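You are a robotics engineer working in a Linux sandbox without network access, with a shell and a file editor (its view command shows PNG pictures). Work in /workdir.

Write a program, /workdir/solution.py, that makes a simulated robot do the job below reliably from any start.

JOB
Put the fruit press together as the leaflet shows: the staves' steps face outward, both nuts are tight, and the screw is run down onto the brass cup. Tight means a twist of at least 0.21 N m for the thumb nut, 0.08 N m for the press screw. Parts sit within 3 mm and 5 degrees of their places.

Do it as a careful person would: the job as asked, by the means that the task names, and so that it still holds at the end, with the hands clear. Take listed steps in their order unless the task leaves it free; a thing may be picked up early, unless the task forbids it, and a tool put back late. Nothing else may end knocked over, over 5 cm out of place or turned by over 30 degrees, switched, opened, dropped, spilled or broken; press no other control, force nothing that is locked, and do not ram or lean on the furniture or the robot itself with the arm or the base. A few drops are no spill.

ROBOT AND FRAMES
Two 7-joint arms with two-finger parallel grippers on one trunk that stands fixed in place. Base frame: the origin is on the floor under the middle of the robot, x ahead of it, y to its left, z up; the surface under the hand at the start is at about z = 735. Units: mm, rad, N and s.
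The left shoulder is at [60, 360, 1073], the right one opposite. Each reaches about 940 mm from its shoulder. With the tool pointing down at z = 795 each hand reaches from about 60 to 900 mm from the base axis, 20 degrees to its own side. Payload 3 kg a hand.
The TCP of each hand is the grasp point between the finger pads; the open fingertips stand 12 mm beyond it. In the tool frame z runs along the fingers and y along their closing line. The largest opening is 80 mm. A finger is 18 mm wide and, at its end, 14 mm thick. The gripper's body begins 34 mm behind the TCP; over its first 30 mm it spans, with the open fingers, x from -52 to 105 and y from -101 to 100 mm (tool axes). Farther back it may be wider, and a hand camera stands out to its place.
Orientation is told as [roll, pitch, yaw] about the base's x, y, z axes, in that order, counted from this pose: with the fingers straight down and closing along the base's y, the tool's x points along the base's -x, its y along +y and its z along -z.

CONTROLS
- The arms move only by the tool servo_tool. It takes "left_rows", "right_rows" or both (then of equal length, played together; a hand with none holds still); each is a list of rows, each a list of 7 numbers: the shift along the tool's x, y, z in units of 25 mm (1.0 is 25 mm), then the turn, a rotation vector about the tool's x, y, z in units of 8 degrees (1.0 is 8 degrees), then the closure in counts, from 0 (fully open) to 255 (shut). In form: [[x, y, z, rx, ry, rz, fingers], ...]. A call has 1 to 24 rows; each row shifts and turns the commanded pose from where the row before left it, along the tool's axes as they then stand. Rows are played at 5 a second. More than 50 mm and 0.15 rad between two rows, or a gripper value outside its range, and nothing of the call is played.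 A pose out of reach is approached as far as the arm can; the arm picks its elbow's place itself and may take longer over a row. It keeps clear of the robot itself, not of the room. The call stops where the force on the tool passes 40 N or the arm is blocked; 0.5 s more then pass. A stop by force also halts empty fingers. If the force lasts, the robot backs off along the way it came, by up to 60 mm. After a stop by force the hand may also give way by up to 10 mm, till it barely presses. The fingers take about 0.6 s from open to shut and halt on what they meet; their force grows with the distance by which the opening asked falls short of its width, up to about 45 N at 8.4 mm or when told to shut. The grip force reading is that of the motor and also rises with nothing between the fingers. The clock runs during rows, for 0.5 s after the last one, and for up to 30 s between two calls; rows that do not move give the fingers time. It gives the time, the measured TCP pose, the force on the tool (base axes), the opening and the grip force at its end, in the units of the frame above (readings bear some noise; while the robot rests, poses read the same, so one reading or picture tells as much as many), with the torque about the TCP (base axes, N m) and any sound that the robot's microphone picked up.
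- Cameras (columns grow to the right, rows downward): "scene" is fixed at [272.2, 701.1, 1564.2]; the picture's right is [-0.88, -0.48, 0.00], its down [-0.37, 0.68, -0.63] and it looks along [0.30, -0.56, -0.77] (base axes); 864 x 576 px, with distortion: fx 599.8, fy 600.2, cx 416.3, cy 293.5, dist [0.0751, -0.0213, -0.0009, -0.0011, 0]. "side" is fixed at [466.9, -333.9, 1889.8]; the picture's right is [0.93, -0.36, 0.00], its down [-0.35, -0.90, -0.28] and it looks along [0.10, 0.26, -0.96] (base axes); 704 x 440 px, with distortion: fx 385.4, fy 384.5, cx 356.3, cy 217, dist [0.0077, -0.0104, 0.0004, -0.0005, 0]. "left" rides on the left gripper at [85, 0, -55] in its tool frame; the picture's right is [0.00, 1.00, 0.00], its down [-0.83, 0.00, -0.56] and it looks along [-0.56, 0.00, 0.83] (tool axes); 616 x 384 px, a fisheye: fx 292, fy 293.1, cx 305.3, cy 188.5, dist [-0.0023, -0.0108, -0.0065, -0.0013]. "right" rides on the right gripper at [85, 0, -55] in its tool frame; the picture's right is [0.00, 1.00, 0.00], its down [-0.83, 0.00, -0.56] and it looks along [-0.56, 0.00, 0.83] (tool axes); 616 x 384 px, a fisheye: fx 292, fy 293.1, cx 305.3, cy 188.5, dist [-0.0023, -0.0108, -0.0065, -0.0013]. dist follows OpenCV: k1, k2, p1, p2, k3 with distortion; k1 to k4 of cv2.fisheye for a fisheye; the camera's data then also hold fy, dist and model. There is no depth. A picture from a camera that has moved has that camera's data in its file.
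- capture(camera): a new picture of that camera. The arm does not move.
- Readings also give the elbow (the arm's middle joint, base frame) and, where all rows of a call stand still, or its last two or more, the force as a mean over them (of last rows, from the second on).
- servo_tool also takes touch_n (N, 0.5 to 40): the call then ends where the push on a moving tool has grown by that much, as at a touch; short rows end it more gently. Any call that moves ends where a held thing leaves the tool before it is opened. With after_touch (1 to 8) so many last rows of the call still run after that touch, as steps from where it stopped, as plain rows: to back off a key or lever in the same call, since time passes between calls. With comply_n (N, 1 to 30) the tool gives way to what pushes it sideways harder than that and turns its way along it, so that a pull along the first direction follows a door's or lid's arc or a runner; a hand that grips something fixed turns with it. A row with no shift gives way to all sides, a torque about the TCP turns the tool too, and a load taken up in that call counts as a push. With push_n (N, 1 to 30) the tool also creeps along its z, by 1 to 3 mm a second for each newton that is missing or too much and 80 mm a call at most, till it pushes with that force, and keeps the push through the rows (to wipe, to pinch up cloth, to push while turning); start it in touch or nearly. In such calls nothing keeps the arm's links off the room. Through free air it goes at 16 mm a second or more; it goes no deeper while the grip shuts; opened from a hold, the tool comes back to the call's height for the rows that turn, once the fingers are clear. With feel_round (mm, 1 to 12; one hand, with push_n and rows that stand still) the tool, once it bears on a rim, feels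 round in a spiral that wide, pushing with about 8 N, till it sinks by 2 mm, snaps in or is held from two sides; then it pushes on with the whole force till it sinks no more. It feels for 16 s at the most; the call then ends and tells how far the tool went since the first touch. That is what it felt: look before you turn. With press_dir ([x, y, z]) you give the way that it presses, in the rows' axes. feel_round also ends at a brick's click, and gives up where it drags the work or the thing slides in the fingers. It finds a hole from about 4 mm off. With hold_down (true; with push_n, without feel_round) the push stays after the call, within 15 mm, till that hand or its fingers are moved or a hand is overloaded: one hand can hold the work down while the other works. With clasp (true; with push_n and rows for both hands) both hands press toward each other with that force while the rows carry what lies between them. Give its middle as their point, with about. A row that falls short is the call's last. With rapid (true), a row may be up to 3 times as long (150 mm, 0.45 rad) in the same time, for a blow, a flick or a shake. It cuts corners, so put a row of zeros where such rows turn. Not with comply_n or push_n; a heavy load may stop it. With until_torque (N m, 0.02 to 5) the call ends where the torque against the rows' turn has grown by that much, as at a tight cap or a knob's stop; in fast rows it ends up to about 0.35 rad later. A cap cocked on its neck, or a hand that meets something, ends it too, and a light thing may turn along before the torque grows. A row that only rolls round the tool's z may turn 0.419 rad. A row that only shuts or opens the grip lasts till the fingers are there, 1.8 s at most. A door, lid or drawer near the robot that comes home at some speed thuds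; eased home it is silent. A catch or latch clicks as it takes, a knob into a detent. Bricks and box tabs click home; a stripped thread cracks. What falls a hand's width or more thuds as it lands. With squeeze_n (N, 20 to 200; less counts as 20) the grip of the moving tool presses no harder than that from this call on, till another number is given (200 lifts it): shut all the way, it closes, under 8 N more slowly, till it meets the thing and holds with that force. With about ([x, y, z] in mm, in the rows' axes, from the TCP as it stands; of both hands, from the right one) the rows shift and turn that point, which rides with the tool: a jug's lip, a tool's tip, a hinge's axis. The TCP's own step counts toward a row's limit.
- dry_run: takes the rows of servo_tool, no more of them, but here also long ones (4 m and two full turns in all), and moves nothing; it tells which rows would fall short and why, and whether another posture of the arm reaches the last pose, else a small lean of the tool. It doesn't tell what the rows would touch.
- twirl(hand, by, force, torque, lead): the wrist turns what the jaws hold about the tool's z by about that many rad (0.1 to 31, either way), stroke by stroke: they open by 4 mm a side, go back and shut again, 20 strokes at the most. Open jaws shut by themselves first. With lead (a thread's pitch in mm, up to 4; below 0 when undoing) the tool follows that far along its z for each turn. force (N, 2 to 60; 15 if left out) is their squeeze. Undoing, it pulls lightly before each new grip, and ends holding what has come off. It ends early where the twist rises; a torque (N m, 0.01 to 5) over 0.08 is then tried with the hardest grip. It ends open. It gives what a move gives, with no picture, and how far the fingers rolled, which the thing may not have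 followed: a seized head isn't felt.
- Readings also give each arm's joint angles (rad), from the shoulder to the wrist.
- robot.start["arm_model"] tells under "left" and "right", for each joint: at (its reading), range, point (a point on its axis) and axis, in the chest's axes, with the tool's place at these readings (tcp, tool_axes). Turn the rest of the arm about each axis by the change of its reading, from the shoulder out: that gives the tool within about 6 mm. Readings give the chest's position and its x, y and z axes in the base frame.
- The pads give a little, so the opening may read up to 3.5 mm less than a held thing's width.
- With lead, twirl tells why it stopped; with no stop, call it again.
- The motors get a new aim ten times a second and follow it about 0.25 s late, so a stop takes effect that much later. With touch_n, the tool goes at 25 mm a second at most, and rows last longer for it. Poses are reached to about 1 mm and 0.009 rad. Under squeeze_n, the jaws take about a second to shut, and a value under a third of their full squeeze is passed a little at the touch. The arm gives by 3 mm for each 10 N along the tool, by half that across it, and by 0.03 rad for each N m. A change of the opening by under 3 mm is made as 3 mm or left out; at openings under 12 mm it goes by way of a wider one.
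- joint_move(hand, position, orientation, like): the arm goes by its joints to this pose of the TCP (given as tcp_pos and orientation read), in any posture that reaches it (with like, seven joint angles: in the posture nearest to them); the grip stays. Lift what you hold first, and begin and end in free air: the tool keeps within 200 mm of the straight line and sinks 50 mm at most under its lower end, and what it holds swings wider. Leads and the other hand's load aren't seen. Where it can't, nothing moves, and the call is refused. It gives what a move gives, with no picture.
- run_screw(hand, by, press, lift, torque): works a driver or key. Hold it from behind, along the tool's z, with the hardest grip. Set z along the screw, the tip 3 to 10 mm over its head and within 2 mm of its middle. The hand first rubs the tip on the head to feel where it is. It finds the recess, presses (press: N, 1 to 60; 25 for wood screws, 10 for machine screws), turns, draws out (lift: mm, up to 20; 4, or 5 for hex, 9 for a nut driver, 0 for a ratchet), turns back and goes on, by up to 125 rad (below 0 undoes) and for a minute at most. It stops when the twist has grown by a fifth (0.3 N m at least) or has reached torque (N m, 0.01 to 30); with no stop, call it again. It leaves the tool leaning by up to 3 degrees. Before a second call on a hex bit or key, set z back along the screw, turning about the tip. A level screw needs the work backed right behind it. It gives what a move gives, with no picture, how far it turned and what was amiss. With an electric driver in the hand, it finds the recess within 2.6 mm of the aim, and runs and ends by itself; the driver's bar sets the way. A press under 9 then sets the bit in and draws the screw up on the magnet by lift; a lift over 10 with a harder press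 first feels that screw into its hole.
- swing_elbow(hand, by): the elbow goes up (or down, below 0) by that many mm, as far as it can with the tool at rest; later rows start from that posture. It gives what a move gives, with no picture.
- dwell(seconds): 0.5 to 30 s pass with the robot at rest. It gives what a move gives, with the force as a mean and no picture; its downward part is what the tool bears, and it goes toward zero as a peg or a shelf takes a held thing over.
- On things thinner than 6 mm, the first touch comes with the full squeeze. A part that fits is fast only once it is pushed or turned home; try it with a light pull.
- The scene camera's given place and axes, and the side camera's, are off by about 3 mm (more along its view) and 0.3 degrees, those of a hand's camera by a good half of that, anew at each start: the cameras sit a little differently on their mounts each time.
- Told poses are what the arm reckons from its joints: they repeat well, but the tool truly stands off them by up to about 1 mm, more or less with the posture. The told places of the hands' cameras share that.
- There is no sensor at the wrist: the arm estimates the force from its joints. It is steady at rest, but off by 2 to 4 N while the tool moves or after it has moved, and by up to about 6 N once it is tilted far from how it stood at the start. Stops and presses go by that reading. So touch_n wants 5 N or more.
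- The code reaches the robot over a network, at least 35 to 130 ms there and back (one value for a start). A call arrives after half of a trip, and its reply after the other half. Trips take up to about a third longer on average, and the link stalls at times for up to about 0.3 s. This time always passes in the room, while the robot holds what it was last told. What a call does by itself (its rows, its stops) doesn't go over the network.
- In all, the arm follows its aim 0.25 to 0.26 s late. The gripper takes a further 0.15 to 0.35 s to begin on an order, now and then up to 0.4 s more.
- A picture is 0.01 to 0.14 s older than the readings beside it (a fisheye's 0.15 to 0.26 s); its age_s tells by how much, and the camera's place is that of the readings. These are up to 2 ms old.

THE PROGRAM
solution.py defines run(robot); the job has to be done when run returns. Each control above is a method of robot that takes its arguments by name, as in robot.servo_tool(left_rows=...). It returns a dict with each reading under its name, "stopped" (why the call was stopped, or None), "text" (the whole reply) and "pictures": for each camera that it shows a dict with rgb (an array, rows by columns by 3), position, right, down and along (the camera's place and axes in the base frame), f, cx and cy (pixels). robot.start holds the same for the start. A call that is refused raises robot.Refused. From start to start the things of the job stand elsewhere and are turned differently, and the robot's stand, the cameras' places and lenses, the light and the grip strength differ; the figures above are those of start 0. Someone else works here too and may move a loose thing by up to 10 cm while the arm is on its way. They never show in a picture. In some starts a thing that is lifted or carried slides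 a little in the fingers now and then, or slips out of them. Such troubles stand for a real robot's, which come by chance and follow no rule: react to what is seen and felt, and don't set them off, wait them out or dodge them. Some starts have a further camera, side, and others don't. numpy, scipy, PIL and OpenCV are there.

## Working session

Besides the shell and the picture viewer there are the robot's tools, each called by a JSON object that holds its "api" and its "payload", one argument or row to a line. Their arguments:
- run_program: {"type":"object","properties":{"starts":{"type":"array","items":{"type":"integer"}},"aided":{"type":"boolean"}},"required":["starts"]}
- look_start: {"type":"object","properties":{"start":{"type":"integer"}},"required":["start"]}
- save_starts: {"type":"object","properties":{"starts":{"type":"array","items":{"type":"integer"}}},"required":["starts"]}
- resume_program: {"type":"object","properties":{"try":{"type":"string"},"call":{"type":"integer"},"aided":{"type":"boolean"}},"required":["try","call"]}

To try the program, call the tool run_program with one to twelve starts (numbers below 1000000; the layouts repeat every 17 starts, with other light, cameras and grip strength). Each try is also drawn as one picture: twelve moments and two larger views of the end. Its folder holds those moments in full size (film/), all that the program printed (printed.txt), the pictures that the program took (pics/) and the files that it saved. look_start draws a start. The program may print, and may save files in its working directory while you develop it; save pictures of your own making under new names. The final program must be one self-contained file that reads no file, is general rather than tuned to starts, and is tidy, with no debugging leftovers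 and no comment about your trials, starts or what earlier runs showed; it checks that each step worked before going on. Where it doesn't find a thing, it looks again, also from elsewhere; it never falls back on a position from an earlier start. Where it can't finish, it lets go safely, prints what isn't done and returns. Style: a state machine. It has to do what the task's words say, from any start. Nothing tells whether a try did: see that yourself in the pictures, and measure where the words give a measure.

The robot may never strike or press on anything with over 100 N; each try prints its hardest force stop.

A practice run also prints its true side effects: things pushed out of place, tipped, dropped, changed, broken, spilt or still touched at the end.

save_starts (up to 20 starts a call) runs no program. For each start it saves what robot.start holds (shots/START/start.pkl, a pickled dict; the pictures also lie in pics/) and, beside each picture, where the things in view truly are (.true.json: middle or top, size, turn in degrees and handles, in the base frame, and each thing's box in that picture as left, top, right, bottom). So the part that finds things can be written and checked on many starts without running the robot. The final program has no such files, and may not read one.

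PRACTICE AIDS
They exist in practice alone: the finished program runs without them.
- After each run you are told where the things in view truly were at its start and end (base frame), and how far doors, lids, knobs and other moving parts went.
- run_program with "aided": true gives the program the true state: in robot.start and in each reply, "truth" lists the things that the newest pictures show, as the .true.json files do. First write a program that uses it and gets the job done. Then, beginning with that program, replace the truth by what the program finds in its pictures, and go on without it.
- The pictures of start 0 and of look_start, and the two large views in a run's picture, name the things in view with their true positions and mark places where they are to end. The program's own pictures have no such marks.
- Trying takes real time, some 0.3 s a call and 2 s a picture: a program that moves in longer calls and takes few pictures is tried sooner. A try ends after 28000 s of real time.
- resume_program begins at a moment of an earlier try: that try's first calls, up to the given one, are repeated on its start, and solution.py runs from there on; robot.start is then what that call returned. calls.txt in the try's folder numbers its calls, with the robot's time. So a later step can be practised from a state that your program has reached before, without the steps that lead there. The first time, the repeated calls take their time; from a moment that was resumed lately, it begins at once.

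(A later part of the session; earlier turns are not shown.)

View /workdir/runs/030_start63/film.png

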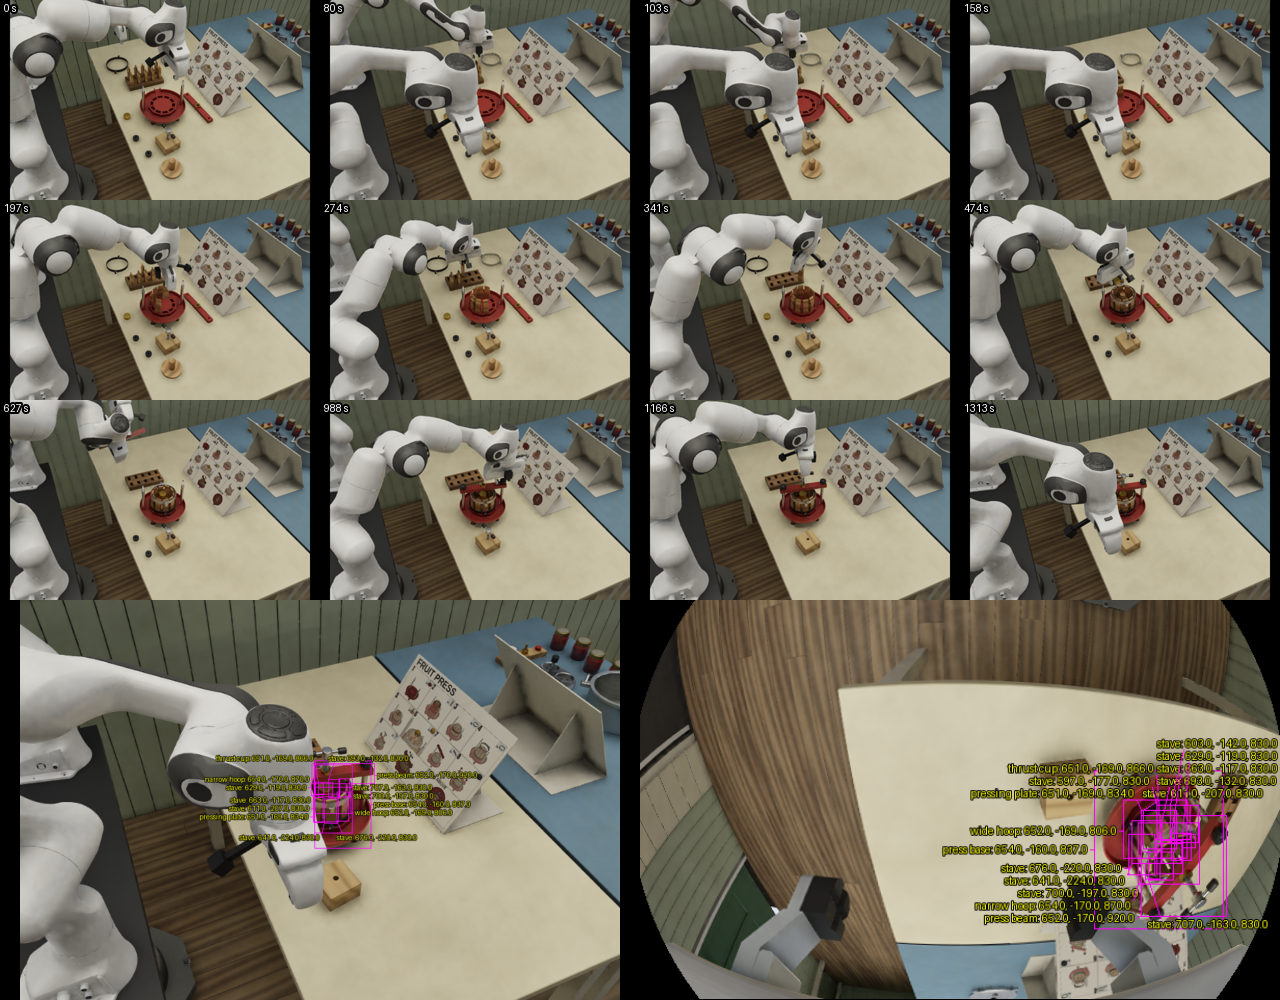

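```bash
cd /workdir && ls && wc -l src/* && cat build.sh && cat src/5_arms.py
```

```text
build.sh
dev
log.txt
out
pics
runs
shots
solution.py
src
start0
   264 src/1_geometry.py
   106 src/2_shapes.py
   220 src/3_vision.py
   286 src/4_survey.py
   347 src/5_arms.py
   270 src/6_plans.py
   688 src/7_machine.py
  2181 total
#!/bin/bash
cd /workdir && cat src/[0-9]_*.py > dev/sol.py && if [ -n "$1" ]; then cat dev/sol.py $2 > solution.py; fi
# ---------------------------------------------------------------- the arms

LINK_RADIUS = 48.0
FITTINGS = [box((-52, -30), 32, (-82, -46)), box((28, 90), 24, (-98, -68)),
            box(36, 24, (-28, 5), at=CAMERA)]
EASY_POSTURE = np.array([-0.5, -0.4, 0, 2.4, 0, 1.1])       # fingers down, elbow up
LEVEL_POSTURE = np.array([0.5, -0.1, 0.3, 2.4, 1.8, 1.2])   # fingers toward the other arm


def palm_points():
    """Points on the gripper's body and on what stands out from it, in the tool frame."""
    body = surface([box(40, 204, (-110, -34))], 8)
    body[:, 0] *= np.interp(body[:, 2], (-76, -36), (1.55, 1))
    return np.vstack([body, surface(FITTINGS, 8), surface([box(56, (-92, -44), (-150, -110))], 14)])


def hand_shape(opening):
    """The whole hand, with room beside its fingers and round its camera."""
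    fingers = [box(34, sorted((side * opening / 2, side * (opening / 2 + 24))), (-34, 12))
               for side in (1, -1)]
    return Shape([*fingers, box(46, 204, (-50, -34)), box(62, 204, (-110, -50)), *FITTINGS,
                  box((40, 135), 80, (-135, -42)), rod(LINK_RADIUS, (-260, -110))])


def finger_points(opening):
    return surface([box(width, sorted((side * opening / 2, side * (opening / 2 + thick))), z)
                    for width, thick, z in ((18, 14, (-6, 12)), (20, 19, (-20, -6)),
                                            (20, 24, (-34, -20))) for side in (1, -1)], 5)


PALM = palm_points()


def stance(pose, near):
    """A tool pose as its place, its heading (counted from near that one) and its lean."""
    yaw = near + wrap(heading(pose @ FINGERS_DOWN) - near)
    return np.r_[pose[:3, 3], yaw, untwist(frame(yaw=-yaw) @ pose @ FINGERS_DOWN)[3:5]]


def pose_of(stance):
    return frame(*stance[:4]) @ twist([0, 0, 0, *stance[4:], 0]) @ FINGERS_DOWN


def between(start, end, step=45.0, turn=7.2):
    """The stances after the start up to the end, at most so many mm and degrees apart."""
    count = max(1, norm((end - start)[:3]) / step, norm((end - start)[3:]) / turn)
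    return np.linspace(start, end, math.ceil(count) + 1)[1:]


def straight(start, end, step=45.0):
    """The poses on the shortest way from one pose to another."""
    start = stance(start, 0)
    return [pose_of(s) for s in between(start, stance(end, start[3]), step)]


class Setback(Exception):
    """A step did not work."""


class Room:
    """The solids that a hand has to keep clear of."""

    def __init__(self, things):
        self.solids = [solid for thing in things for solid in thing.solids()]
        middles = np.array([s.pose[:3, 3] for s in self.solids]).reshape(-1, 3)
        halves = np.array([np.abs(s.pose[:3, :3]) @ s.half for s in self.solids]).reshape(-1, 3)
        self.low, self.high = middles - halves, middles + halves

    def free(self, pose):
        """How much room a hand would have at a part whose middle is there."""
        return self.gaps(pose[None, :3, 3] + 45 * UP, 130).min()

    def depths(self, points):
        """How deep each point lies within the solids; below 0 outside them."""
        depth = np.full(points.shape[:-1], -10.0)
        for solid, low, high in zip(self.solids, self.low - 10, self.high + 10):
            near = ((points > low) & (points < high)).all(axis=-1)
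            depth[near] = np.maximum(depth[near], -solid.distance(points[near]))
        return depth

    def gaps(self, points, within):
        """The distances from the points to those solids that may be so near."""
        beyond = np.maximum(points.min(axis=0) - self.high, self.low - points.max(axis=0))
        near = itertools.compress(self.solids, beyond.max(axis=1) < within)
        return np.array([solid.distance(points).min() for solid in near] + [within])


class Arm:
    """One arm: its readings, its camera, what it can reach and how it gets there."""
    MARGIN = 18.0       # kept from all things on the way
    CRUISE = 80.0       # and from the table

    def __init__(self, robot, side, readings):
        self.robot, self.side, self.readings = robot, side, readings
        self.sign = 1 if side == "left" else -1
        self.shoulder = (np.array(robot.start["chest position"])
                         + robot.start["arm_model"][side]["point"][0])
        self.rest = hand_frame(400, 560 * self.sign, 1130)
        self.mount = Mount(CAMERA)
        self.closure = 0
        self.load = None        # what it holds, as a thing in the tool frame

    def reading(self, name):
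        return self.readings[f"{self.side}_{name}"]

    @property
    def pose(self):
        roll, pitch, yaw = np.degrees(self.reading("orientation"))
        return frame(*self.reading("tcp_pos"), yaw, pitch, roll) @ FINGERS_DOWN

    @property
    def opening(self):
        return self.reading("gripper_width")

    @opening.setter
    def opening(self, width):
        """Takes effect with the next rows."""
        self.closure = int(np.clip(round(255 * (1 - width / 80)), 0, 255))

    def look(self):
        picture = self.robot.capture(camera=self.side)["pictures"][self.side]
        return View(picture, self.pose, self.mount, self.opening, self.load)

    # What it can reach

    def easy_yaw(self, pose):
        """The heading at which the wrist is midway between its stops."""
        x, y, _ = pose[:3, 3] - self.shoulder
        return math.degrees(math.atan2(y, x)) - 45 * self.sign

    @property
    def wound(self):
        """How far the wrist stands turned from its middle."""
        return self.sign * (math.degrees(self.reading("joint angles")[6]) + 45)

    def links(self, pose):
        """Middles of the links behind the hand; the wrist's centre comes last."""
        along = pose[:3, 2]
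        flange = pose[:3, 3] - 207 * along
        across = np.cross(along, self.shoulder - flange)
        across /= norm(across)
        wrist = flange + 88 * np.cross(across, along)
        return np.array([flange, flange + 35 * along, flange + 65 * along,
                         wrist - 50 * across, wrist + 50 * across, wrist])

    def strain(self, pose):
        """How near the pose is to the arm's limits; infinite beyond them."""
        links = self.links(pose) - self.shoulder
        near, far = norm(links[0, :2]), norm(links[-1])
        wound = abs(wrap(heading(pose @ FINGERS_DOWN) - self.easy_yaw(pose)))
        if near < 245 or far > 715 or wound > 164 + (715 - far) / 2:
            return math.inf
        return (max(0, 285 - near) / 20 + (max(0, far - 650) / 30) ** 2
                + (max(0, wound - 120) / 35) ** 2 + far / 1000 + wound / 200)

    def cost(self, pose, fingers, room):
        """How awkward it is to come down to the pose; infinite where that won't do."""
        strain = max(self.strain(pose), self.strain(shifted(pose, 110 * UP)))
        if strain == math.inf:
            return strain
        for points, radius, easy in ((apply(pose, fingers), 0, 6), (apply(pose, PALM), 0, 15),
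                                     (self.links(pose), LINK_RADIUS, 25)):
            gaps = room.gaps(points, easy + radius) - radius
            if gaps.min() < -easy / 6 or points[:, 2].min() - radius < TABLE + 0.5:
                return math.inf
            strain += easy / 4 * ((easy + 1.5) / (gaps.clip(-1, easy) + 1.5) - 1).sum()
        return strain

    def above(self, pose, room, points=None, floor=MARGIN):
        """The lowest pose straight over the given one that has the margin all round."""
        points = self.outline() if points is None else points
        pose = shifted(pose, max(0, TABLE + floor - apply(pose, points)[:, 2].min()) * UP)
        while True:
            gap = min(room.gaps(apply(pose, points), self.MARGIN).min(),
                      room.gaps(self.links(pose), self.MARGIN + LINK_RADIUS).min() - LINK_RADIUS)
            if gap >= self.MARGIN - 0.01:
                return pose
            pose = shifted(pose, max(self.MARGIN - gap, 6) * UP)

    def facing(self, pose):
        """The frame on the table under the pose whose x points away from the shoulder."""
        return frame(*pose[:2, 3], TABLE, self.easy_yaw(pose) + 45 * self.sign)

    def close_up(self, target, turn, room):
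        """The (cost, pose) pair of an easy close look at the target, the wrist turned about so far."""
        rated, centre = [], at_height(self.facing(target), target[2, 3])
        for tilt, share in itertools.product((0, -15, 15, 30), (1, 0.5)):
            pose = centre @ frame(pitch=-tilt) @ hand_frame(0, 0, 60, share * turn - 45 * self.sign)
            pose = self.above(pose, room)
            rated.append((min(self.strain(pose), 20) + abs(tilt) / 15 + 6 * (1 - share), pose))
        return min(rated, key=first)

    def outline(self):
        """Points on the hand and on what it holds."""
        opening = max(self.opening, 80 * (1 - self.closure / 255))
        load = [surface(self.load.solids(), 12)] if self.load else []
        return np.vstack([PALM[::2], finger_points(opening)[::3], *load])

    # How it gets there

    def ends(self, goal):
        """The stances here and at the goal, with headings that keep the wrist off its stops."""
        return (stance(self.pose, self.easy_yaw(self.pose) + self.wound),
                stance(goal, self.easy_yaw(goal) + np.clip(self.wound, -8, 8)))

    def route(self, goal, room):
        """Poses up from here, along the lowest arch over all in the way, and down to the goal."""
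        start, end = self.ends(goal)
        track = np.vstack([start, between(start, end, 25, 10)])
        points = self.outline()
        floor = self.CRUISE if apart(self.pose, goal) > 30 else self.MARGIN
        heights = np.array([self.above(pose_of(s), room, points, floor)[2, 3] for s in track])
        needed = np.pad(np.where(heights > track[:, 2] + 0.01, heights, 0), 1)
        track[:, 2] = heights = np.max([needed[:-2], heights, needed[2:]], axis=0)
        corners = [0]
        while corners[-1] < len(track) - 1:
            rise = heights[corners[-1] + 1:] - heights[corners[-1]]
            slopes = rise / np.arange(1, len(rise) + 1)
            corners.append(corners[-1] + 1 + np.flatnonzero(slopes > slopes.max() - 0.01)[-1])
        stops = [start, *track[corners], end]
        return [pose_of(s) for a, b in zip(stops, stops[1:]) if norm(b - a) > 0.01
                for s in [*between(a, b), b]] + [goal]

    def rows(self, poses):
        steps = [untwist(inv(a) @ b) for a, b in zip([self.pose] + poses, poses)]
        return [(step / (25, 25, 25, 8, 8, 8)).round(5).tolist() + [self.closure] for step in steps]

    def can_carry(self, pick, put):
        """Whether the arm, from its present posture, would get to the one pose and the other."""
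        here, end = self.ends(put)
        low, lift = stance(pick, here[3]), np.r_[100 * UP, 0, 0, 0]
        stops = [here, low, low + lift, end + lift, end]
        poses = [pose_of(s) for a, b in zip(stops, stops[1:]) for s in between(a, b, 150, 25)]
        reply = self.robot.dry_run(**{f"{self.side}_rows": self.rows(poses)})
        return f"{self.side} hand would fall short" not in reply

    def call(self, control, **arguments):
        """Run one of the robot's controls; returns whether it ended early."""
        reply = getattr(self.robot, control)(**arguments)
        self.readings.update(reply)
        return bool(reply["stopped"]) or "out of reach" in reply["text"]

    def play(self, poses, **options):
        rows = self.rows(poses)
        return any(self.call("servo_tool", **{f"{self.side}_rows": rows[i:i + 24]}, **options)
                   for i in range(0, len(rows), 24))

    def move(self, goal, step=45.0, **options):
        """Go straight to the goal and come to rest; returns whether it ended early."""
        return self.play(straight(self.pose, goal, step) + [goal], **options)

    def travel(self, goal, room):
        """Go to the lowest free pose over the goal."""
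        for _ in range(2):
            if not self.play(self.route(self.above(goal, room), room)):
                return
            self.check_load()
        raise Setback(f"the {self.side} arm was stopped on its way")

    def look_from(self, goal, room):
        """A view from over the goal, or from as near to it as the arm gets."""
        with suppress(Setback):
            self.travel(goal, room)
        return self.look()

    def swing(self, goal):
        """Go by the joints, high above the table, to a pose that may lean toward the other arm."""
        turn = goal @ FINGERS_DOWN
        posture = EASY_POSTURE + (LEVEL_POSTURE - EASY_POSTURE) * lean(turn) / 90
        wrist = wrap(self.sign * (heading(turn) - self.easy_yaw(goal)) - 0.85 * lean(turn)) - 45
        yaw, pitch, roll = Rotation.from_matrix(turn[:3, :3]).as_euler("ZYX").tolist()
        self.call("joint_move", hand=self.side, position=goal[:3, 3].tolist(),
                  orientation=[roll, pitch, yaw], like=[*posture.tolist(), math.radians(wrist)])
        self.check_load()

    @property
    def splayed(self):
        """Whether the elbow has swung out."""
        return abs(self.reading("joint angles")[2]) > 0.5

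    def park(self, room):
        """Go high and aside, with the elbow up."""
        if apart(self.pose, self.rest) > 20:
            self.travel(self.rest, room)
        if self.splayed:
            self.swing(self.rest)

    def lower(self, goal, touch, beyond=0.0):
        """Go down to the goal, or so far beyond, till the tool bears on something.

        Returns how high above the goal it is left.
        """
        end = shifted(goal, -beyond * UP)
        for _ in range(4):
            over = at_height(goal, self.pose[2, 3])
            poses = straight(self.pose, over, 5) + straight(over, end, 3 if beyond else 5) + [end]
            stopped = self.play(poses, touch_n=touch)
            self.check_load()
            left = self.pose[2, 3] - goal[2, 3]
            if not stopped or left < 1.5 or over[2, 3] - self.pose[2, 3] < 1.5:
                break
        return left

    def grip(self, width):
        self.opening = width
        self.play([self.pose])

    def press(self, poses, force, **options):
        """Play the poses while pushing straight down."""
        down = (-UP @ self.pose[:3, :3]).round(4).tolist()
        return self.play(poses, push_n=force, press_dir=down, **options)

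    def rolls(self, angle, step):
        """The poses that turn the tool clockwise about its own axis."""
        count = math.ceil(abs(angle) / step)
        return [self.pose @ frame(yaw=angle * (k + 1) / count) for k in range(count)]

    def feel_twist(self, angle):
        """Turn a little and come to rest; returns the twist against it, in N m."""
        poses = self.rolls(angle, angle)
        self.play(poses * 2)
        return self.reading("ft_torque")[2]

    def check_load(self):
        if self.load and self.opening < 3:
            raise Setback(f"the {self.load.name} has slipped out of the fingers")


def meeting(giver, other):
    """Where the giver goes so that it and a hand at that pose in its frame lean in alike."""
    turn, _ = Rotation.align_vectors([(0, -giver.sign, 0), -UP, (-1, 0, 0.4)],
                                     [UP - other[:3, 2], UP + other[:3, 2], (1, 0, 0)], (10, 1, 0.1))
    return frame(500, 0, 1120) @ twist([0, 0, 0, *turn.as_rotvec(True)]) @ frame(*-other[:3, 3] / 2)


def move_together(arms, goals):
    """Both hands go to their goals at once, high above the table."""
    rows = [arm.rows([pose_of(s) for s in between(*arm.ends(goal))])
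            for arm, goal in zip(arms, goals)]
    count = max(map(len, rows)) + 2
    rows = [own + [[0] * 6 + [arm.closure]] * (count - len(own)) for arm, own in zip(arms, rows)]
    for i in range(0, count, 24):
        if arms[0].call("servo_tool", **{f"{arm.side}_rows": own[i:i + 24]
                                         for arm, own in zip(arms, rows)}):
            break
```

```bash
cd /workdir && cat src/6_plans.py
```

```text
# ---------------------------------------------------------------- the leaflet's steps

POOR = 30       # the cost of a grip that is used only if the part can't be got to a better place


@dataclass(eq=False)
class Grip:
    """A way to hold a part: the tool's pose in the part's frame."""
    pose: np.ndarray
    approach: np.ndarray    # the same before the fingers close and turn the part into line
    cost: float = 0.0
    kind: tuple = ()        # shared by grips that are likely to fail alike

    @property
    def upright(self):
        return self.pose[2, 2] < -0.999 and norm(self.pose[:2, 3]) < 0.1


def pinches(x, y, floor, yaw=0, tilts=(0, 10, -10, 20, -20, 30, -30), cost=0.0, weight=1.0, roll=0):
    """Grips whose pads cover the point x, y and whose tips come down to the floor's height."""
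    grips = []
    for tilt in tilts:
        height = floor + 6 * math.cos(math.radians(tilt)) + 9 * math.sin(math.radians(abs(tilt)))
        pads = hand_frame(x, y, height, yaw, tilt)
        grips.append(Grip(pads @ frame(z=-6), pads @ frame(roll=roll) @ frame(z=-6),
                          cost + weight * (tilt / 20) ** 2))
    return grips


def stave_grips():
    return [grip for yaw in (90, -90) for y in (0, -3.5, 3.5)
            for grip in pinches(-3, y, 83.5, yaw, (0, 10, -10, 20, -20, 30), abs(y) / 7)]


def hoop_grips(radius):
    """By a lug, the hand leaning outward."""
    grips = []
    for tilt in (0, 10, 20, 30, 38):
        x = radius + 2 + 9 * math.cos(math.radians(tilt)) + 6 * math.sin(math.radians(tilt))
        grips += pinches(x, 0, 2, 0, [tilt], 0, 0.5) + pinches(x, 0, 2, 180, [-tilt], 1, 0.5)
    return grips


def low_grips(highest):
    """For a low round part; those that are high or off its middle serve in tight places."""
    return pinches(0, 0, 2, weight=3) + [
        grip for x in (0, -5) for grip in pinches(x, 0, highest, 0, (0, 6, 12, 15, 22), 5 - x)]


def beam_grips():
    """By its sides or by its bush; held far off its middle, it may sag in the fingers."""
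    sides = [grip for x, cost in ((0, 0), (-25, 3), (25, 3), (50, POOR)) for roll in (0, 9, -9)
             for grip in pinches(x, 0, 7.5 if roll else 5, cost=cost + abs(roll) / 2, roll=roll)]
    return sides + [grip for yaw in range(15, 180, 15) for grip in pinches(0, 0, 17.5, yaw, cost=4)]


@dataclass
class Step:
    """One kind of part and where it goes."""
    name: str
    host: str           # the thing that takes it
    seats: list         # its poses in the host's frame
    depth: float        # how far above its seat it begins to go in
    width: float        # of the place where it is held
    grips: list
    thread: float = 0.0     # how much of that depth it is screwed down
    play: float = 16.0      # how much wider than the part the fingers open

    @property
    def opening(self):
        return self.width + self.play

    def __post_init__(self):
        room = Room([Thing(self.name, SHAPES[self.name], np.eye(4))])
        self.grips = [grip for grip in self.grips
                      if room.gaps(apply(grip.approach, PALM), 8).min() > 5
                      and room.gaps((grip.pose @ CAMERA)[None, :3, 3], 40).min() > 36]


STEPS = [
    Step("stave", "base", POCKETS, 18, 8, stave_grips()),
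    Step("wide hoop", "base", [frame(z=FLOOR, yaw=90)], 82, 9.8, hoop_grips(68.3)),
    Step("narrow hoop", "base", [frame(z=127, yaw=90)], 18, 9.8, hoop_grips(62.2)),
    Step("plate", "base", [frame(z=FLOOR)], 82, 27.2, pinches(0, 0, 53)),
    Step("cup", "plate", [frame(z=59.5)], 12.5, 35.6, low_grips(8)),
    Step("beam", "base", [frame(z=SHOULDER)], 32, 29.8, beam_grips()),
    Step("nut", "base", [frame(x, z=190) for x in (-POST, POST)], 14.5, 30.5, low_grips(8), 7.5),
    Step("screw", "beam", [frame(z=-32)], 58, 23.4, pinches(0, 0, 100, weight=20), 21),
]
TABLETOP = Thing("table", Shape([]), np.eye(4))


@dataclass
class Plan:
    """Which arm takes which part where, and how it holds it."""
    step: Step
    arm: Arm
    part: Thing
    grip: Grip
    host: Thing
    seat: np.ndarray    # the part's pose to be, in the host's frame
    passing: bool = False       # whether the part is only picked up for the other hand
    dragging: bool = False      # whether it is only slid along, under the shut fingers
    tries: int = 0

    @property
    def target(self):
        return self.host.pose @ self.seat

    @property
    def putting_back(self):
        return self.host is TABLETOP and not self.passing

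    def take_up(self):
        """From now on the part is the arm's load."""
        shape = self.part.shape.moved(inv(self.grip.pose))
        self.arm.load = Thing(self.part.name, shape, np.eye(4), held=True)

    def reversed(self, room, table):
        """The plan that puts the part back where it stood; one that had fallen, in the open."""
        seat = self.clear_place(room, table) if self.part.strayed else self.part.pose
        return Plan(replace(self.step, depth=52, thread=0), self.arm, self.part, self.grip,
                    TABLETOP, seat)

    def clear_place(self, room, table):
        """A pose for the part, leaning as it did, just above a free spot that both hands reach."""
        points, fingers = surface(self.part.shape.solids, 8), finger_points(self.step.opening)
        bottom = at_height(self.part.middle, apply(self.part.pose, points)[:, 2].min())
        rated = []
        for x, y in itertools.product(*(np.arange(low + 75, high - 75, 30) for low, high in table)):
            far = math.hypot(x - self.arm.shoulder[0], abs(y) + abs(self.arm.shoulder[1]))
            effort = (max(0, far - 680) / 30) ** 2 - room.free(frame(x, y, TABLE + 10)) / 8
            for yaw in range(0, 360, 45) if far < 900 else []:
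                seat = frame(x, y, TABLE + 12, yaw) @ inv(bottom) @ self.part.pose
                crowded = 25 - room.gaps(apply(seat, points) - 10 * UP, 25).min()
                rated.append((effort + crowded + self.arm.cost(seat @ self.grip.pose, fingers, room),
                              seat))
        return min(rated, key=first)[1]


def make_plan(step, parts, host, things, arms, penalty):
    """The easiest of the moves that bring all the parts to the step's seats, or None.

    The penalty is a further cost for an arm and a grip.
    """
    turns = [frame(yaw=yaw) for yaw in np.arange(0, 360, SHAPES[step.name].period or 10)]
    fingers = finger_points(step.opening)
    options = list(itertools.product(arms, step.grips))
    picks, puts = [], []
    for part in parts:
        room = Room([thing for thing in things if thing is not part])
        picks.append([[arm.cost(part.pose @ turn @ grip.approach, fingers, room) for turn in turns]
                      for arm, grip in options])
    room = Room([thing for thing in things if [thing] != parts])
    for seat in step.seats:
        puts.append([[arm.cost(host.pose @ seat @ turn @ grip.pose, fingers, room)
                      for turn in turns] for arm, grip in options])
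    total = (np.min(picks, axis=2)[:, None] + np.min(puts, axis=2)[None]
             + [grip.cost + penalty(arm, grip) for arm, grip in options])
    best = total.min(axis=2)
    i, j = min(zip(*linear_sum_assignment(np.minimum(best, 1000))), key=lambda pair: best[pair])
    if best[i, j] == math.inf:
        return None
    k = np.argmin(total[i, j])
    arm, grip = options[k]
    parts[i].pose = parts[i].pose @ turns[np.argmin(picks[i][k])]
    return Plan(step, arm, parts[i], grip, host, step.seats[j] @ turns[np.argmin(puts[j][k])])


def all_round(width, *heights):
    return [(width, [frame(z=z, yaw=yaw) for yaw in range(0, 180, 10)]) for z in heights]


# Where a fallen part may be held, best first: its width there, and frames whose y runs across it.
HOLDS = {
    "stave": [(width, [frame(z=z, yaw=yaw)]) for z in (40, 25, 55, 10, 68, 78)
              for width, yaw in ((25.8, 0), (13.8, 90))],
    "plate": all_round(27.2, 30),
    "cup": all_round(35.6, 8.5),
    "beam": [(width, [frame(x, z=9, roll=roll) for x in (-off, off)]) for off in (32, 50, 70)
             for width, roll in ((29.8, 0), (18, 90))],
    "nut": all_round(30.5, 11),
    "screw": all_round(11.2, 62, 48, 34),
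}
EASY, HARD = 10, 70     # the most that a rescue may cost while it can wait, and once it can't


class Rescue:
    """The ways in which an arm can get at a part that has fallen over or lies in a corner."""

    def __init__(self, part, arm, room, table):
        self.part, self.arm, self.room, self.table = part, arm, room, table

    def holds(self, skews=(0, 16, -16, 32, -32), tilts=(0, 12, -12, 25, -25, 38), backs=(5, 7.5, 10)):
        """The steps that pick the part up, with the fingers coming so far askew to it."""
        part = self.part
        hands = [(hand_frame(yaw=yaw, tilt=tilt) @ frame(z=-back), (tilt / 20) ** 2 + (back - 5) / 2)
                 for yaw, tilt, back in itertools.product((0, 180), tilts, backs)]
        for rank, (width, places) in enumerate(HOLDS[part.name]):
            for place, skew in itertools.product(places, skews):
                (x, y, z), point = (part.pose @ place)[:3, 1], (part.pose @ place)[:3, 3]
                yaw, slope = np.degrees([math.atan2(-x, y), math.atan2(z, math.hypot(x, y))])
                if abs(slope) < 21:
                    level = inv(part.pose) @ frame(*point, yaw, roll=slope)
                    askew, angle = level @ frame(yaw=skew), math.radians(abs(skew))
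                    sag = (apart(part.pose @ place, part.middle) / 33) ** 4
                    effort = rank / 3 + (slope / 8) ** 2 + abs(skew) / 6 + sag
                    grips = [Grip(level @ hand, askew @ hand, effort + cost, (part.name, rank, skew))
                             for hand, cost in hands]
                    play = 16 + width / math.cos(angle) + 18 * math.tan(angle) - width
                    yield Step(part.name, TABLETOP.name, [], 52, width, grips, play=play)

    def rate(self, steps, pose):
        """The (cost, step, grip) triples for the part at that pose, the easiest first."""
        rated = []
        for step in steps:
            fingers = finger_points(step.opening)
            rated += [(self.arm.cost(pose @ grip.approach, fingers, self.room) + grip.cost, step, grip)
                      for grip in step.grips]
        return sorted(rated, key=first) or [(math.inf, None, None)]

    def pickups(self):
        """The (cost, plan) pairs that pick the part up for the other hand."""
        for cost, step, grip in self.rate(self.holds(), self.part.pose)[:40]:
            yield cost, Plan(step, self.arm, self.part, grip, TABLETOP, self.part.pose, passing=True)

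    def ways_out(self):
        """The (cost, shift) pairs that slide the part to where it is easy to pick up."""
        part, holds = self.part, list(self.holds([0], (0, 25, -25), [10]))[:6]
        points = surface(part.solids(), 10) + 2 * UP
        for yaw in range(0, 360, 10) if self.rate(holds, part.pose)[0][0] > EASY else []:
            for length in range(40, 300, 40):
                way = length * frame(yaw=yaw)[:3, 0]
                edge = ((shifted(part.middle, way)[:2, 3, None] - self.table) * (1, -1)).min()
                swept = points + np.linspace(0, way, length // 4)[:, None]
                rubbing = (self.room.depths(swept) > 0).any(axis=0).mean()
                if edge < 35 or rubbing > 0.4:
                    break
                then = self.rate(holds, shifted(part.pose, 0.8 * way))[0][0]
                if then < EASY:
                    risk = max(0, 80 - edge) / 10 + (points[:, 2].min() - TABLE) / 4
                    yield then + risk + 20 * rubbing + length / 100, way
                    break

    def fingertips(self):
        """The step that sets the tips of the shut fingers on the part."""
        part, grips = self.part, []
        points = surface(part.solids(), 4)
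        places = [part.pose @ place for _, places in HOLDS[part.name] for place in places]
        for spot in {tuple(place[:2, 3].round()) for place in places}:
            top = points[norm(points[:, :2] - spot, axis=1) < 8, 2].max(initial=TABLE)
            for yaw, tilt in itertools.product(range(0, 360, 15), (0, 12, -12, 25, -25)):
                pose = hand_frame(*spot, top, yaw, tilt) @ frame(8 * np.sign(tilt), 0, -12)
                pose = inv(part.pose) @ pose
                grips.append(Grip(pose, pose, (tilt / 20) ** 2, (part.name, "drag", yaw // 45)))
        return Step(part.name, TABLETOP.name, [], 0, 0, grips, play=0)

    def drags(self):
        """The (cost, plan) pairs that slide the part out of a corner."""
        part, fingers = self.part, finger_points(0)
        starts = [entry for entry in self.rate([self.fingertips()], part.pose) if entry[0] < HARD]
        ways = sorted(self.ways_out(), key=first)[:12] if starts else []
        for _, step, grip in starts[:16]:
            for effort, way in ways:
                worst = max(self.arm.cost(shifted(part.pose @ grip.pose, shift), fingers, self.room)
                            for shift in np.linspace(0, way, int(norm(way) / 12)))
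                plan = Plan(step, self.arm, part, grip, TABLETOP, shifted(part.pose, way), dragging=True)
                yield EASY + effort + grip.cost + worst / 2, plan
```

```bash
cd /workdir && sed -n 1,360p src/7_machine.py
```

```text
# ---------------------------------------------------------------- the state machine

class State(Enum):
    SURVEY = auto()         # look the table over
    CALIBRATE = auto()      # fit each hand's camera on the base
    CHOOSE = auto()         # plan the next move
    REACH = auto()          # go above the part and measure it
    GRASP = auto()
    CARRY = auto()
    ALIGN = auto()          # measure the part in the fingers and the place that takes it
    DRAG = auto()           # out of a corner, a fallen part that the fingers can't get round
    OFFER = auto()          # hold out a part that had fallen over to the other hand
    TAKE_OVER = auto()
    LAY_DOWN = auto()       # in the open, a fallen part that can't be handed over as it is held
    INSERT = auto()
    TIGHTEN = auto()        # a nut
    DRIVE = auto()          # the screw
    RELEASE = auto()        # let go and check
    RECOVER = auto()        # after a step that did not work
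    SEARCH = auto()         # for a thing that is not where it was
    EXAMINE = auto()        # a fallen part, from close by
    INSPECT = auto()        # the finished press
    SET_DOWN = auto()       # what is still held when the job can't be finished
    GIVE_UP = auto()
    DONE = auto()


LAST_RESORTS = {State.INSPECT: State.DONE, State.SET_DOWN: State.GIVE_UP, State.GIVE_UP: State.DONE}
INVENTORY = {"base": 1, "leaflet": 1, "rack": 1, "screw": 1, "beam": 1, "wide hoop": 1,
             "narrow hoop": 1, "plate": 1, "cup": 1, "nut": 2}
HOLDERS = {"stave": "rack", "screw": "block"}
LOOKOUTS = [(660, 140, 1110, 10), (440, 140, 1130, 15),     # x, sideways, z and tilt
            (440, -140, 1130, 15), (660, -140, 1110, 10)]
SEEN = 0.25             # the least match that counts as seeing a thing
SURE = 0.45             # a match that needs no wider search
CLOSE = 0.35            # the least rating that bears a fallen part out from close by
STANDOFF = 160.0        # from where a hand goes straight in to take a part from the other one
NUT_PITCH = 1.25
SCREW_PITCH = 4.0
TIGHT = 0.3             # N m, aimed at for the nuts and the screw
NUT_TWIST = 0.25        # N m, the least that will do where the fingers slide on a nut's ribs


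class Assembly:
    def __init__(self, robot):
        self.robot = robot
        readings = dict(robot.start)
        self.arms = [Arm(robot, side, readings) for side in ("left", "right")]
        self.things = []        # all that stands on the table
        self.fitted = []        # the parts that are in their places
        self.started = None     # a nut or the screw that sits on its thread
        self.overview = []
        self.table = None       # its bounds
        self.plan = None
        self.onward = None      # the other hand's plan, while the two hands meet
        self.lost = None
        self.scans = 0
        self.searches = 0       # for the thing that is lost
        self.setbacks = 0       # since the last part was fitted
        self.failures = Counter()

    def run(self, state=State.SURVEY):
        while state is not State.DONE:
            try:
                state = getattr(self, state.name.lower())()
            except (Setback, self.robot.Refused) as trouble:
                print(f"{state.name}: {trouble}")
                self.setbacks += 1
                retry = State.RECOVER if self.plan else State.SURVEY
                state = LAST_RESORTS.get(state, retry if self.setbacks < 12 else State.SET_DOWN)

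    # What is known

    def named(self, name):
        return [thing for thing in self.things if thing.name == name]

    def room(self):
        return Room(self.things)

    def around(self, thing, reach):
        """The bounds of the table within that reach of the thing."""
        middle = thing.middle[:2, 3, None].clip(*self.table.T[..., None])
        return (middle + (-reach, reach)).clip(*self.table.T[..., None])

    def open_steps(self):
        """The leaflet's steps that are still to do, each with its free seats."""
        steps = []
        for step in STEPS:
            taken = [part.pose for part in self.fitted if part.name == step.name]
            seats = [seat for seat in step.seats if not any(
                apart(self.named(step.host)[0].pose @ seat, pose) < 15 for pose in taken)]
            if seats:
                steps.append(replace(step, seats=seats))
        return steps

    def penalty(self, arm, grip):
        busy = self.plan.arm if self.plan else self.arms[0]
        return 3 * self.failures[arm, grip.kind or grip] + 1.5 * (arm is not busy)

    def blame(self, plan):
        self.failures[plan.arm, plan.grip.kind or plan.grip] += 1

    def locate(self, thing, views, spread, sigma=None, guesses=None):
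        """Measure a thing from each guess at its pose, and keep the best if it is seen there.

        Returns the match.
        """
        before = thing.pose
        others = [other for other in self.things if other is not thing]
        rated = []
        for thing.pose in guesses or [before]:
            rated.append((measure(thing, views, spread, others, sigma), thing.pose))
        match, pose = max(rated, key=first)
        thing.pose = pose if match >= SEEN else before
        for part in self.fitted if thing.name == "base" else []:
            part.pose = thing.pose @ inv(before) @ part.pose
        return match

    def locate_standing(self, thing, views, reach):
        """Measure a thing that stands within that reach of where it is thought to be."""
        if thing.strayed:
            return self.locate(thing, views, (3, 3, 3, 3, 3, 3), (1.5, 1.5, 1.5, 1, 1, 1))
        turns = {"stave": (0, 180), "nut": (0, 10, -10)}.get(thing.name, [0])
        reach = min(reach, 3) if thing.name == "stave" else reach
        return self.locate(thing, views, (reach, reach, 0, 0, 0, 6 if thing.shape.period else 0),
                           guesses=[thing.pose @ frame(yaw=turn) for turn in turns])

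    def find(self, chart, name, count):
        shape = FULL_RACK if name == "rack" else SHAPES[name]
        turns = np.arange(-60, 61, 2) if name == "leaflet" else None
        for thing in chart.find(name, self.things, count, shape, turns):
            thing.shape = SHAPES[name]
            self.things.append(thing)
            if name == "rack":
                self.things += [Thing("stave", SHAPES["stave"], thing.pose @ slot) for slot in SLOTS]
            if name == "screw":
                self.things.append(Thing("block", SHAPES["block"], thing.pose))

    def make_way(self, arm=None):
        for other in self.arms:
            if other is not arm:
                other.park(self.room())

    def lose(self, thing):
        self.lost, self.searches = thing, 0
        return Setback(f"the {thing.name} is not where it was")

    # Getting ready

    def scan(self):
        """Views of the whole table; each further round is taken from other places."""
        stage = self.scans % 3
        self.scans += 1
        back, aside = 35 * stage, 15 * stage * (-1) ** stage
        views = []
        for x, y, z, tilt in LOOKOUTS:
            move_together(self.arms, [hand_frame(x - back, y + 290 * arm.sign, z, aside, tilt)
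                                      for arm in self.arms])
            views += [arm.look() for arm in self.arms]
        return views

    def survey(self):
        self.overview += self.scan()
        for arm in self.arms:
            calibrate(arm.mount, [view for view in self.overview if view.mount is arm.mount])
        chart = Chart(self.overview)
        self.table = chart.table()
        for arm, edge in zip(self.arms, self.table[1, ::-1]):
            arm.rest[1, 3] = arm.sign * np.clip(arm.sign * edge, 440, 560)
        for name, count in INVENTORY.items():
            if len(self.named(name)) < count:
                self.find(chart, name, count - len(self.named(name)))
        missing = [name for name, count in INVENTORY.items() if len(self.named(name)) < count]
        if not missing:
            return State.CALIBRATE
        print("Not seen:", ", ".join(missing))
        return State.SURVEY if self.scans < 3 else State.GIVE_UP

    def calibrate(self):
        base, = self.named("base")
        for arm in reversed(self.arms):
            self.make_way(arm)
            views = [view for view in self.overview if view.mount is arm.mount]
            for turn, opening in ((-75 * arm.sign, 50), (75 * arm.sign, 28)):
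                arm.opening = opening
                lookout = arm.facing(base.pose) @ frame(-90, yaw=turn) @ hand_frame(-60, 0, 253)
                views.append(arm.look_from(lookout, self.room()))
            calibrate(arm.mount, views, base)
        for thing in self.things[1:]:
            self.locate_standing(thing, self.overview, 8 if thing.name == "block" else 3)
        return State.CHOOSE

    # Fitting a part

    def choose(self):
        steps = self.open_steps()
        if not steps:
            return State.INSPECT
        step = steps[0]
        host, = self.named(step.host)
        parts = [part for part in self.named(step.name) if part not in self.fitted]
        if self.started:
            parts = [self.started]
            seat = min(step.seats, key=lambda seat: apart(host.pose @ seat, self.started.pose))
            step = replace(step, seats=[seat], grips=[grip for grip in step.grips if grip.upright])
        fallen = [part for part in parts if lean(part.pose) > 25]
        standing = [part for part in parts if part not in fallen]
        in_the_way = any(apart(part.middle, host.pose) < 115 for part in fallen)
        plan = None
        if standing:
            plan = (self.plan_rescue(fallen, HARD if in_the_way else EASY)
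                    or make_plan(step, standing, host, self.things, self.arms, self.penalty))
        if not self.started and (not plan or plan.grip.cost >= POOR):
            plan = self.plan_rescue(parts, HARD) or plan
        if not plan:
            print(f"No hand can bring the {step.name} to its place")
            return State.GIVE_UP
        self.plan = plan
        return State.REACH

    def reach(self):
        plan, arm, part = self.plan, self.plan.arm, self.plan.part
        self.make_way(arm)
        arm.opening = plan.step.opening
        pick = part.pose @ plan.grip.approach
        arm.travel(shifted(pick, 45 * UP), self.room())
        if self.locate_standing(part, [arm.look()], 6) < SEEN:
            raise self.lose(part)
        if differ(pick, part.pose @ plan.grip.approach, 5, 20):
            raise Setback(f"the {part.name} stands otherwise than planned")
        if self.setbacks < 4 and not arm.can_carry(pick, plan.target @ plan.grip.approach):
            arm.park(self.room())
            raise Setback(f"the {arm.side} arm would fall short with the {part.name}")
        return State.DRAG if plan.dragging else State.GRASP

    def grasp(self):
        plan, arm, part = self.plan, self.plan.arm, self.plan.part
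        pick = part.pose @ plan.grip.approach
        left = arm.lower(pick, touch=8)
        if self.locate_standing(part, [arm.look()], 3) < SEEN:
            raise self.lose(part)
        if left > 4 or differ(pick, part.pose @ plan.grip.approach, 4, 20):
            raise Setback(f"the fingers did not get round the {part.name}")
        arm.grip(0)
        if abs(arm.opening - plan.step.width) > 4:
            raise Setback(f"the fingers did not close on the {part.name}")
        self.things.remove(part)
        plan.take_up()
        if plan.passing:
            self.draw_out()
            plan.seat = part.pose = self.held_pose()
            part.strayed = True
        return self.screwing() if part is self.started else State.CARRY

    def turn_back(self):
        self.plan = self.plan.reversed(self.room(), self.table)

    def seated_pose(self):
        """The tool's pose once the part that it holds is in its seat."""
        return self.plan.target @ self.plan.grip.pose @ inv(self.plan.arm.load.pose)

    def held_pose(self):
        return self.plan.arm.pose @ self.plan.arm.load.pose @ inv(self.plan.grip.pose)

    def carry(self):
        arm = self.plan.arm
        arm.move(shifted(arm.pose, 24 * UP), step=8)
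        arm.check_load()
        arm.travel(shifted(self.seated_pose(), (self.plan.step.depth + 8) * UP), self.room())
        if self.plan.host is TABLETOP and self.plan.part.strayed:
            return State.OFFER if self.plan.passing else State.LAY_DOWN
        return State.ALIGN

    def align(self):
        """Two views, so that the part in the fingers is seen against two backgrounds."""
        plan, arm, load = self.plan, self.plan.arm, self.plan.arm.load
        views, before = [arm.look()], load.pose
        arm.move(arm.pose @ frame(8, 8))
        arm.check_load()
        views.append(arm.look())
        spread, sigma = (3, 0.5, 3, 1, 3, 1), (1.5, 0.3, 1, 0.6, 1.5, 0.6)
        match = self.locate(load, views, spread, sigma)
        if match < SURE:
            near = load.pose
            slides = itertools.product((0, -6, 6), (0, -6, 6), (0, -6, 6, -12, 12))
            slid = self.locate(load, views, spread, sigma,
                               [before @ frame(x, 0, z, pitch=turn) for x, z, turn in slides])
            match, load.pose = (slid, load.pose) if slid > match + 0.1 else (match, near)
        if plan.putting_back:
            return State.INSERT
        if match < SEEN:
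            raise Setback(f"the {load.name} is not seen in the fingers")
        if self.locate(plan.host, views, (2, 2, 1, 0, 0, 1), (0.8, 0.8, 0.5, 0, 0, 0.5)) < SEEN:
            raise self.lose(plan.host)
        if norm(untwist(inv(before) @ load.pose)) > 5:
            fingers = finger_points(plan.step.width + 4)
            if arm.cost(self.seated_pose(), fingers, self.room()) == math.inf:
                self.turn_back()
            elif plan.tries and match >= SURE:
                return State.INSERT
            raise Setback(f"the {load.name} has slid in the fingers")
        return State.INSERT

    def insert(self):
        plan, arm, step = self.plan, self.plan.arm, self.plan.step
        goal, depth = shifted(self.seated_pose(), step.thread * UP), step.depth - step.thread
        if arm.lower(shifted(goal, (depth + 4) * UP), touch=10) < 3:
            if 2 < arm.lower(goal, touch=6, beyond=4) < depth + 4:
                arm.press([arm.pose] * 2, 8, feel_round=3)
                arm.check_load()
        if arm.pose[2, 3] - goal[2, 3] > 2 and (plan.host is not TABLETOP or plan.tries < 2):
            raise Setback(f"the {step.name} did not go in")
        if step.thread:
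            self.started = plan.part
        return self.screwing() if step.thread and plan.grip.upright else State.RELEASE

    def let_go(self):
        plan, arm = self.plan, self.plan.arm
        if arm.load:
            plan.part.pose, arm.load = self.held_pose(), None
            self.things.append(plan.part)
        arm.grip(plan.step.opening)
        top = arm.above(shifted(arm.pose, 45 * UP), self.room())
        start = shifted(arm.pose, 16 * UP)
        arm.play(straight(arm.pose, start, 8) + straight(start, top) + [top] * 2)

    def release(self):
        plan, part = self.plan, self.plan.part
        self.let_go()
        if plan.host is TABLETOP:
            part.pose = plan.seat
            return State.CHOOSE
        target = shifted(plan.target, plan.step.thread * UP if self.started else 0)
        pose = frame(*part.pose[:2, 3], target[2, 3], heading(part.pose))
        turns = {"nut": (0, 10, -10), "screw": range(-40, 41, 8)}.get(part.name, [0])
        if self.locate(part, [plan.arm.look()], (3, 3, 3, 2, 2, 5), (1, 1, 1, 1, 1, 2),
                       [pose @ frame(yaw=turn) for turn in turns]) < SEEN:
            raise self.lose(part)
        off = untwist(inv(target) @ part.pose)
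        keyed = part.shape.period and not plan.step.thread
        if apart(target, part.pose) > 3 or abs(off[2]) > 3 or keyed and abs(off[5]) > 4:
            self.started = part if plan.step.thread else None
            raise Setback(f"the {part.name} does not sit in its place")
        if not self.started:
            self.fitted.append(part)
            self.setbacks = 0
        return State.CHOOSE

    # A part that has fallen over

    def plan_onward(self, plan):
        """How the other hand would take the plan's part and fit it, or None.

        The pose of that plan's part is told in the tool frame of the hand that gives it.
        """
        taker, = (arm for arm in self.arms if arm is not plan.arm)
        step = self.open_steps()[0]
        part = replace(plan.part, pose=frame(*taker.rest[:3, 3], taker.easy_yaw(taker.rest)))
        hand = Thing("hand", hand_shape(plan.step.width), part.pose @ plan.grip.pose)
        things = [thing for thing in self.things if thing is not plan.part] + [hand]
```

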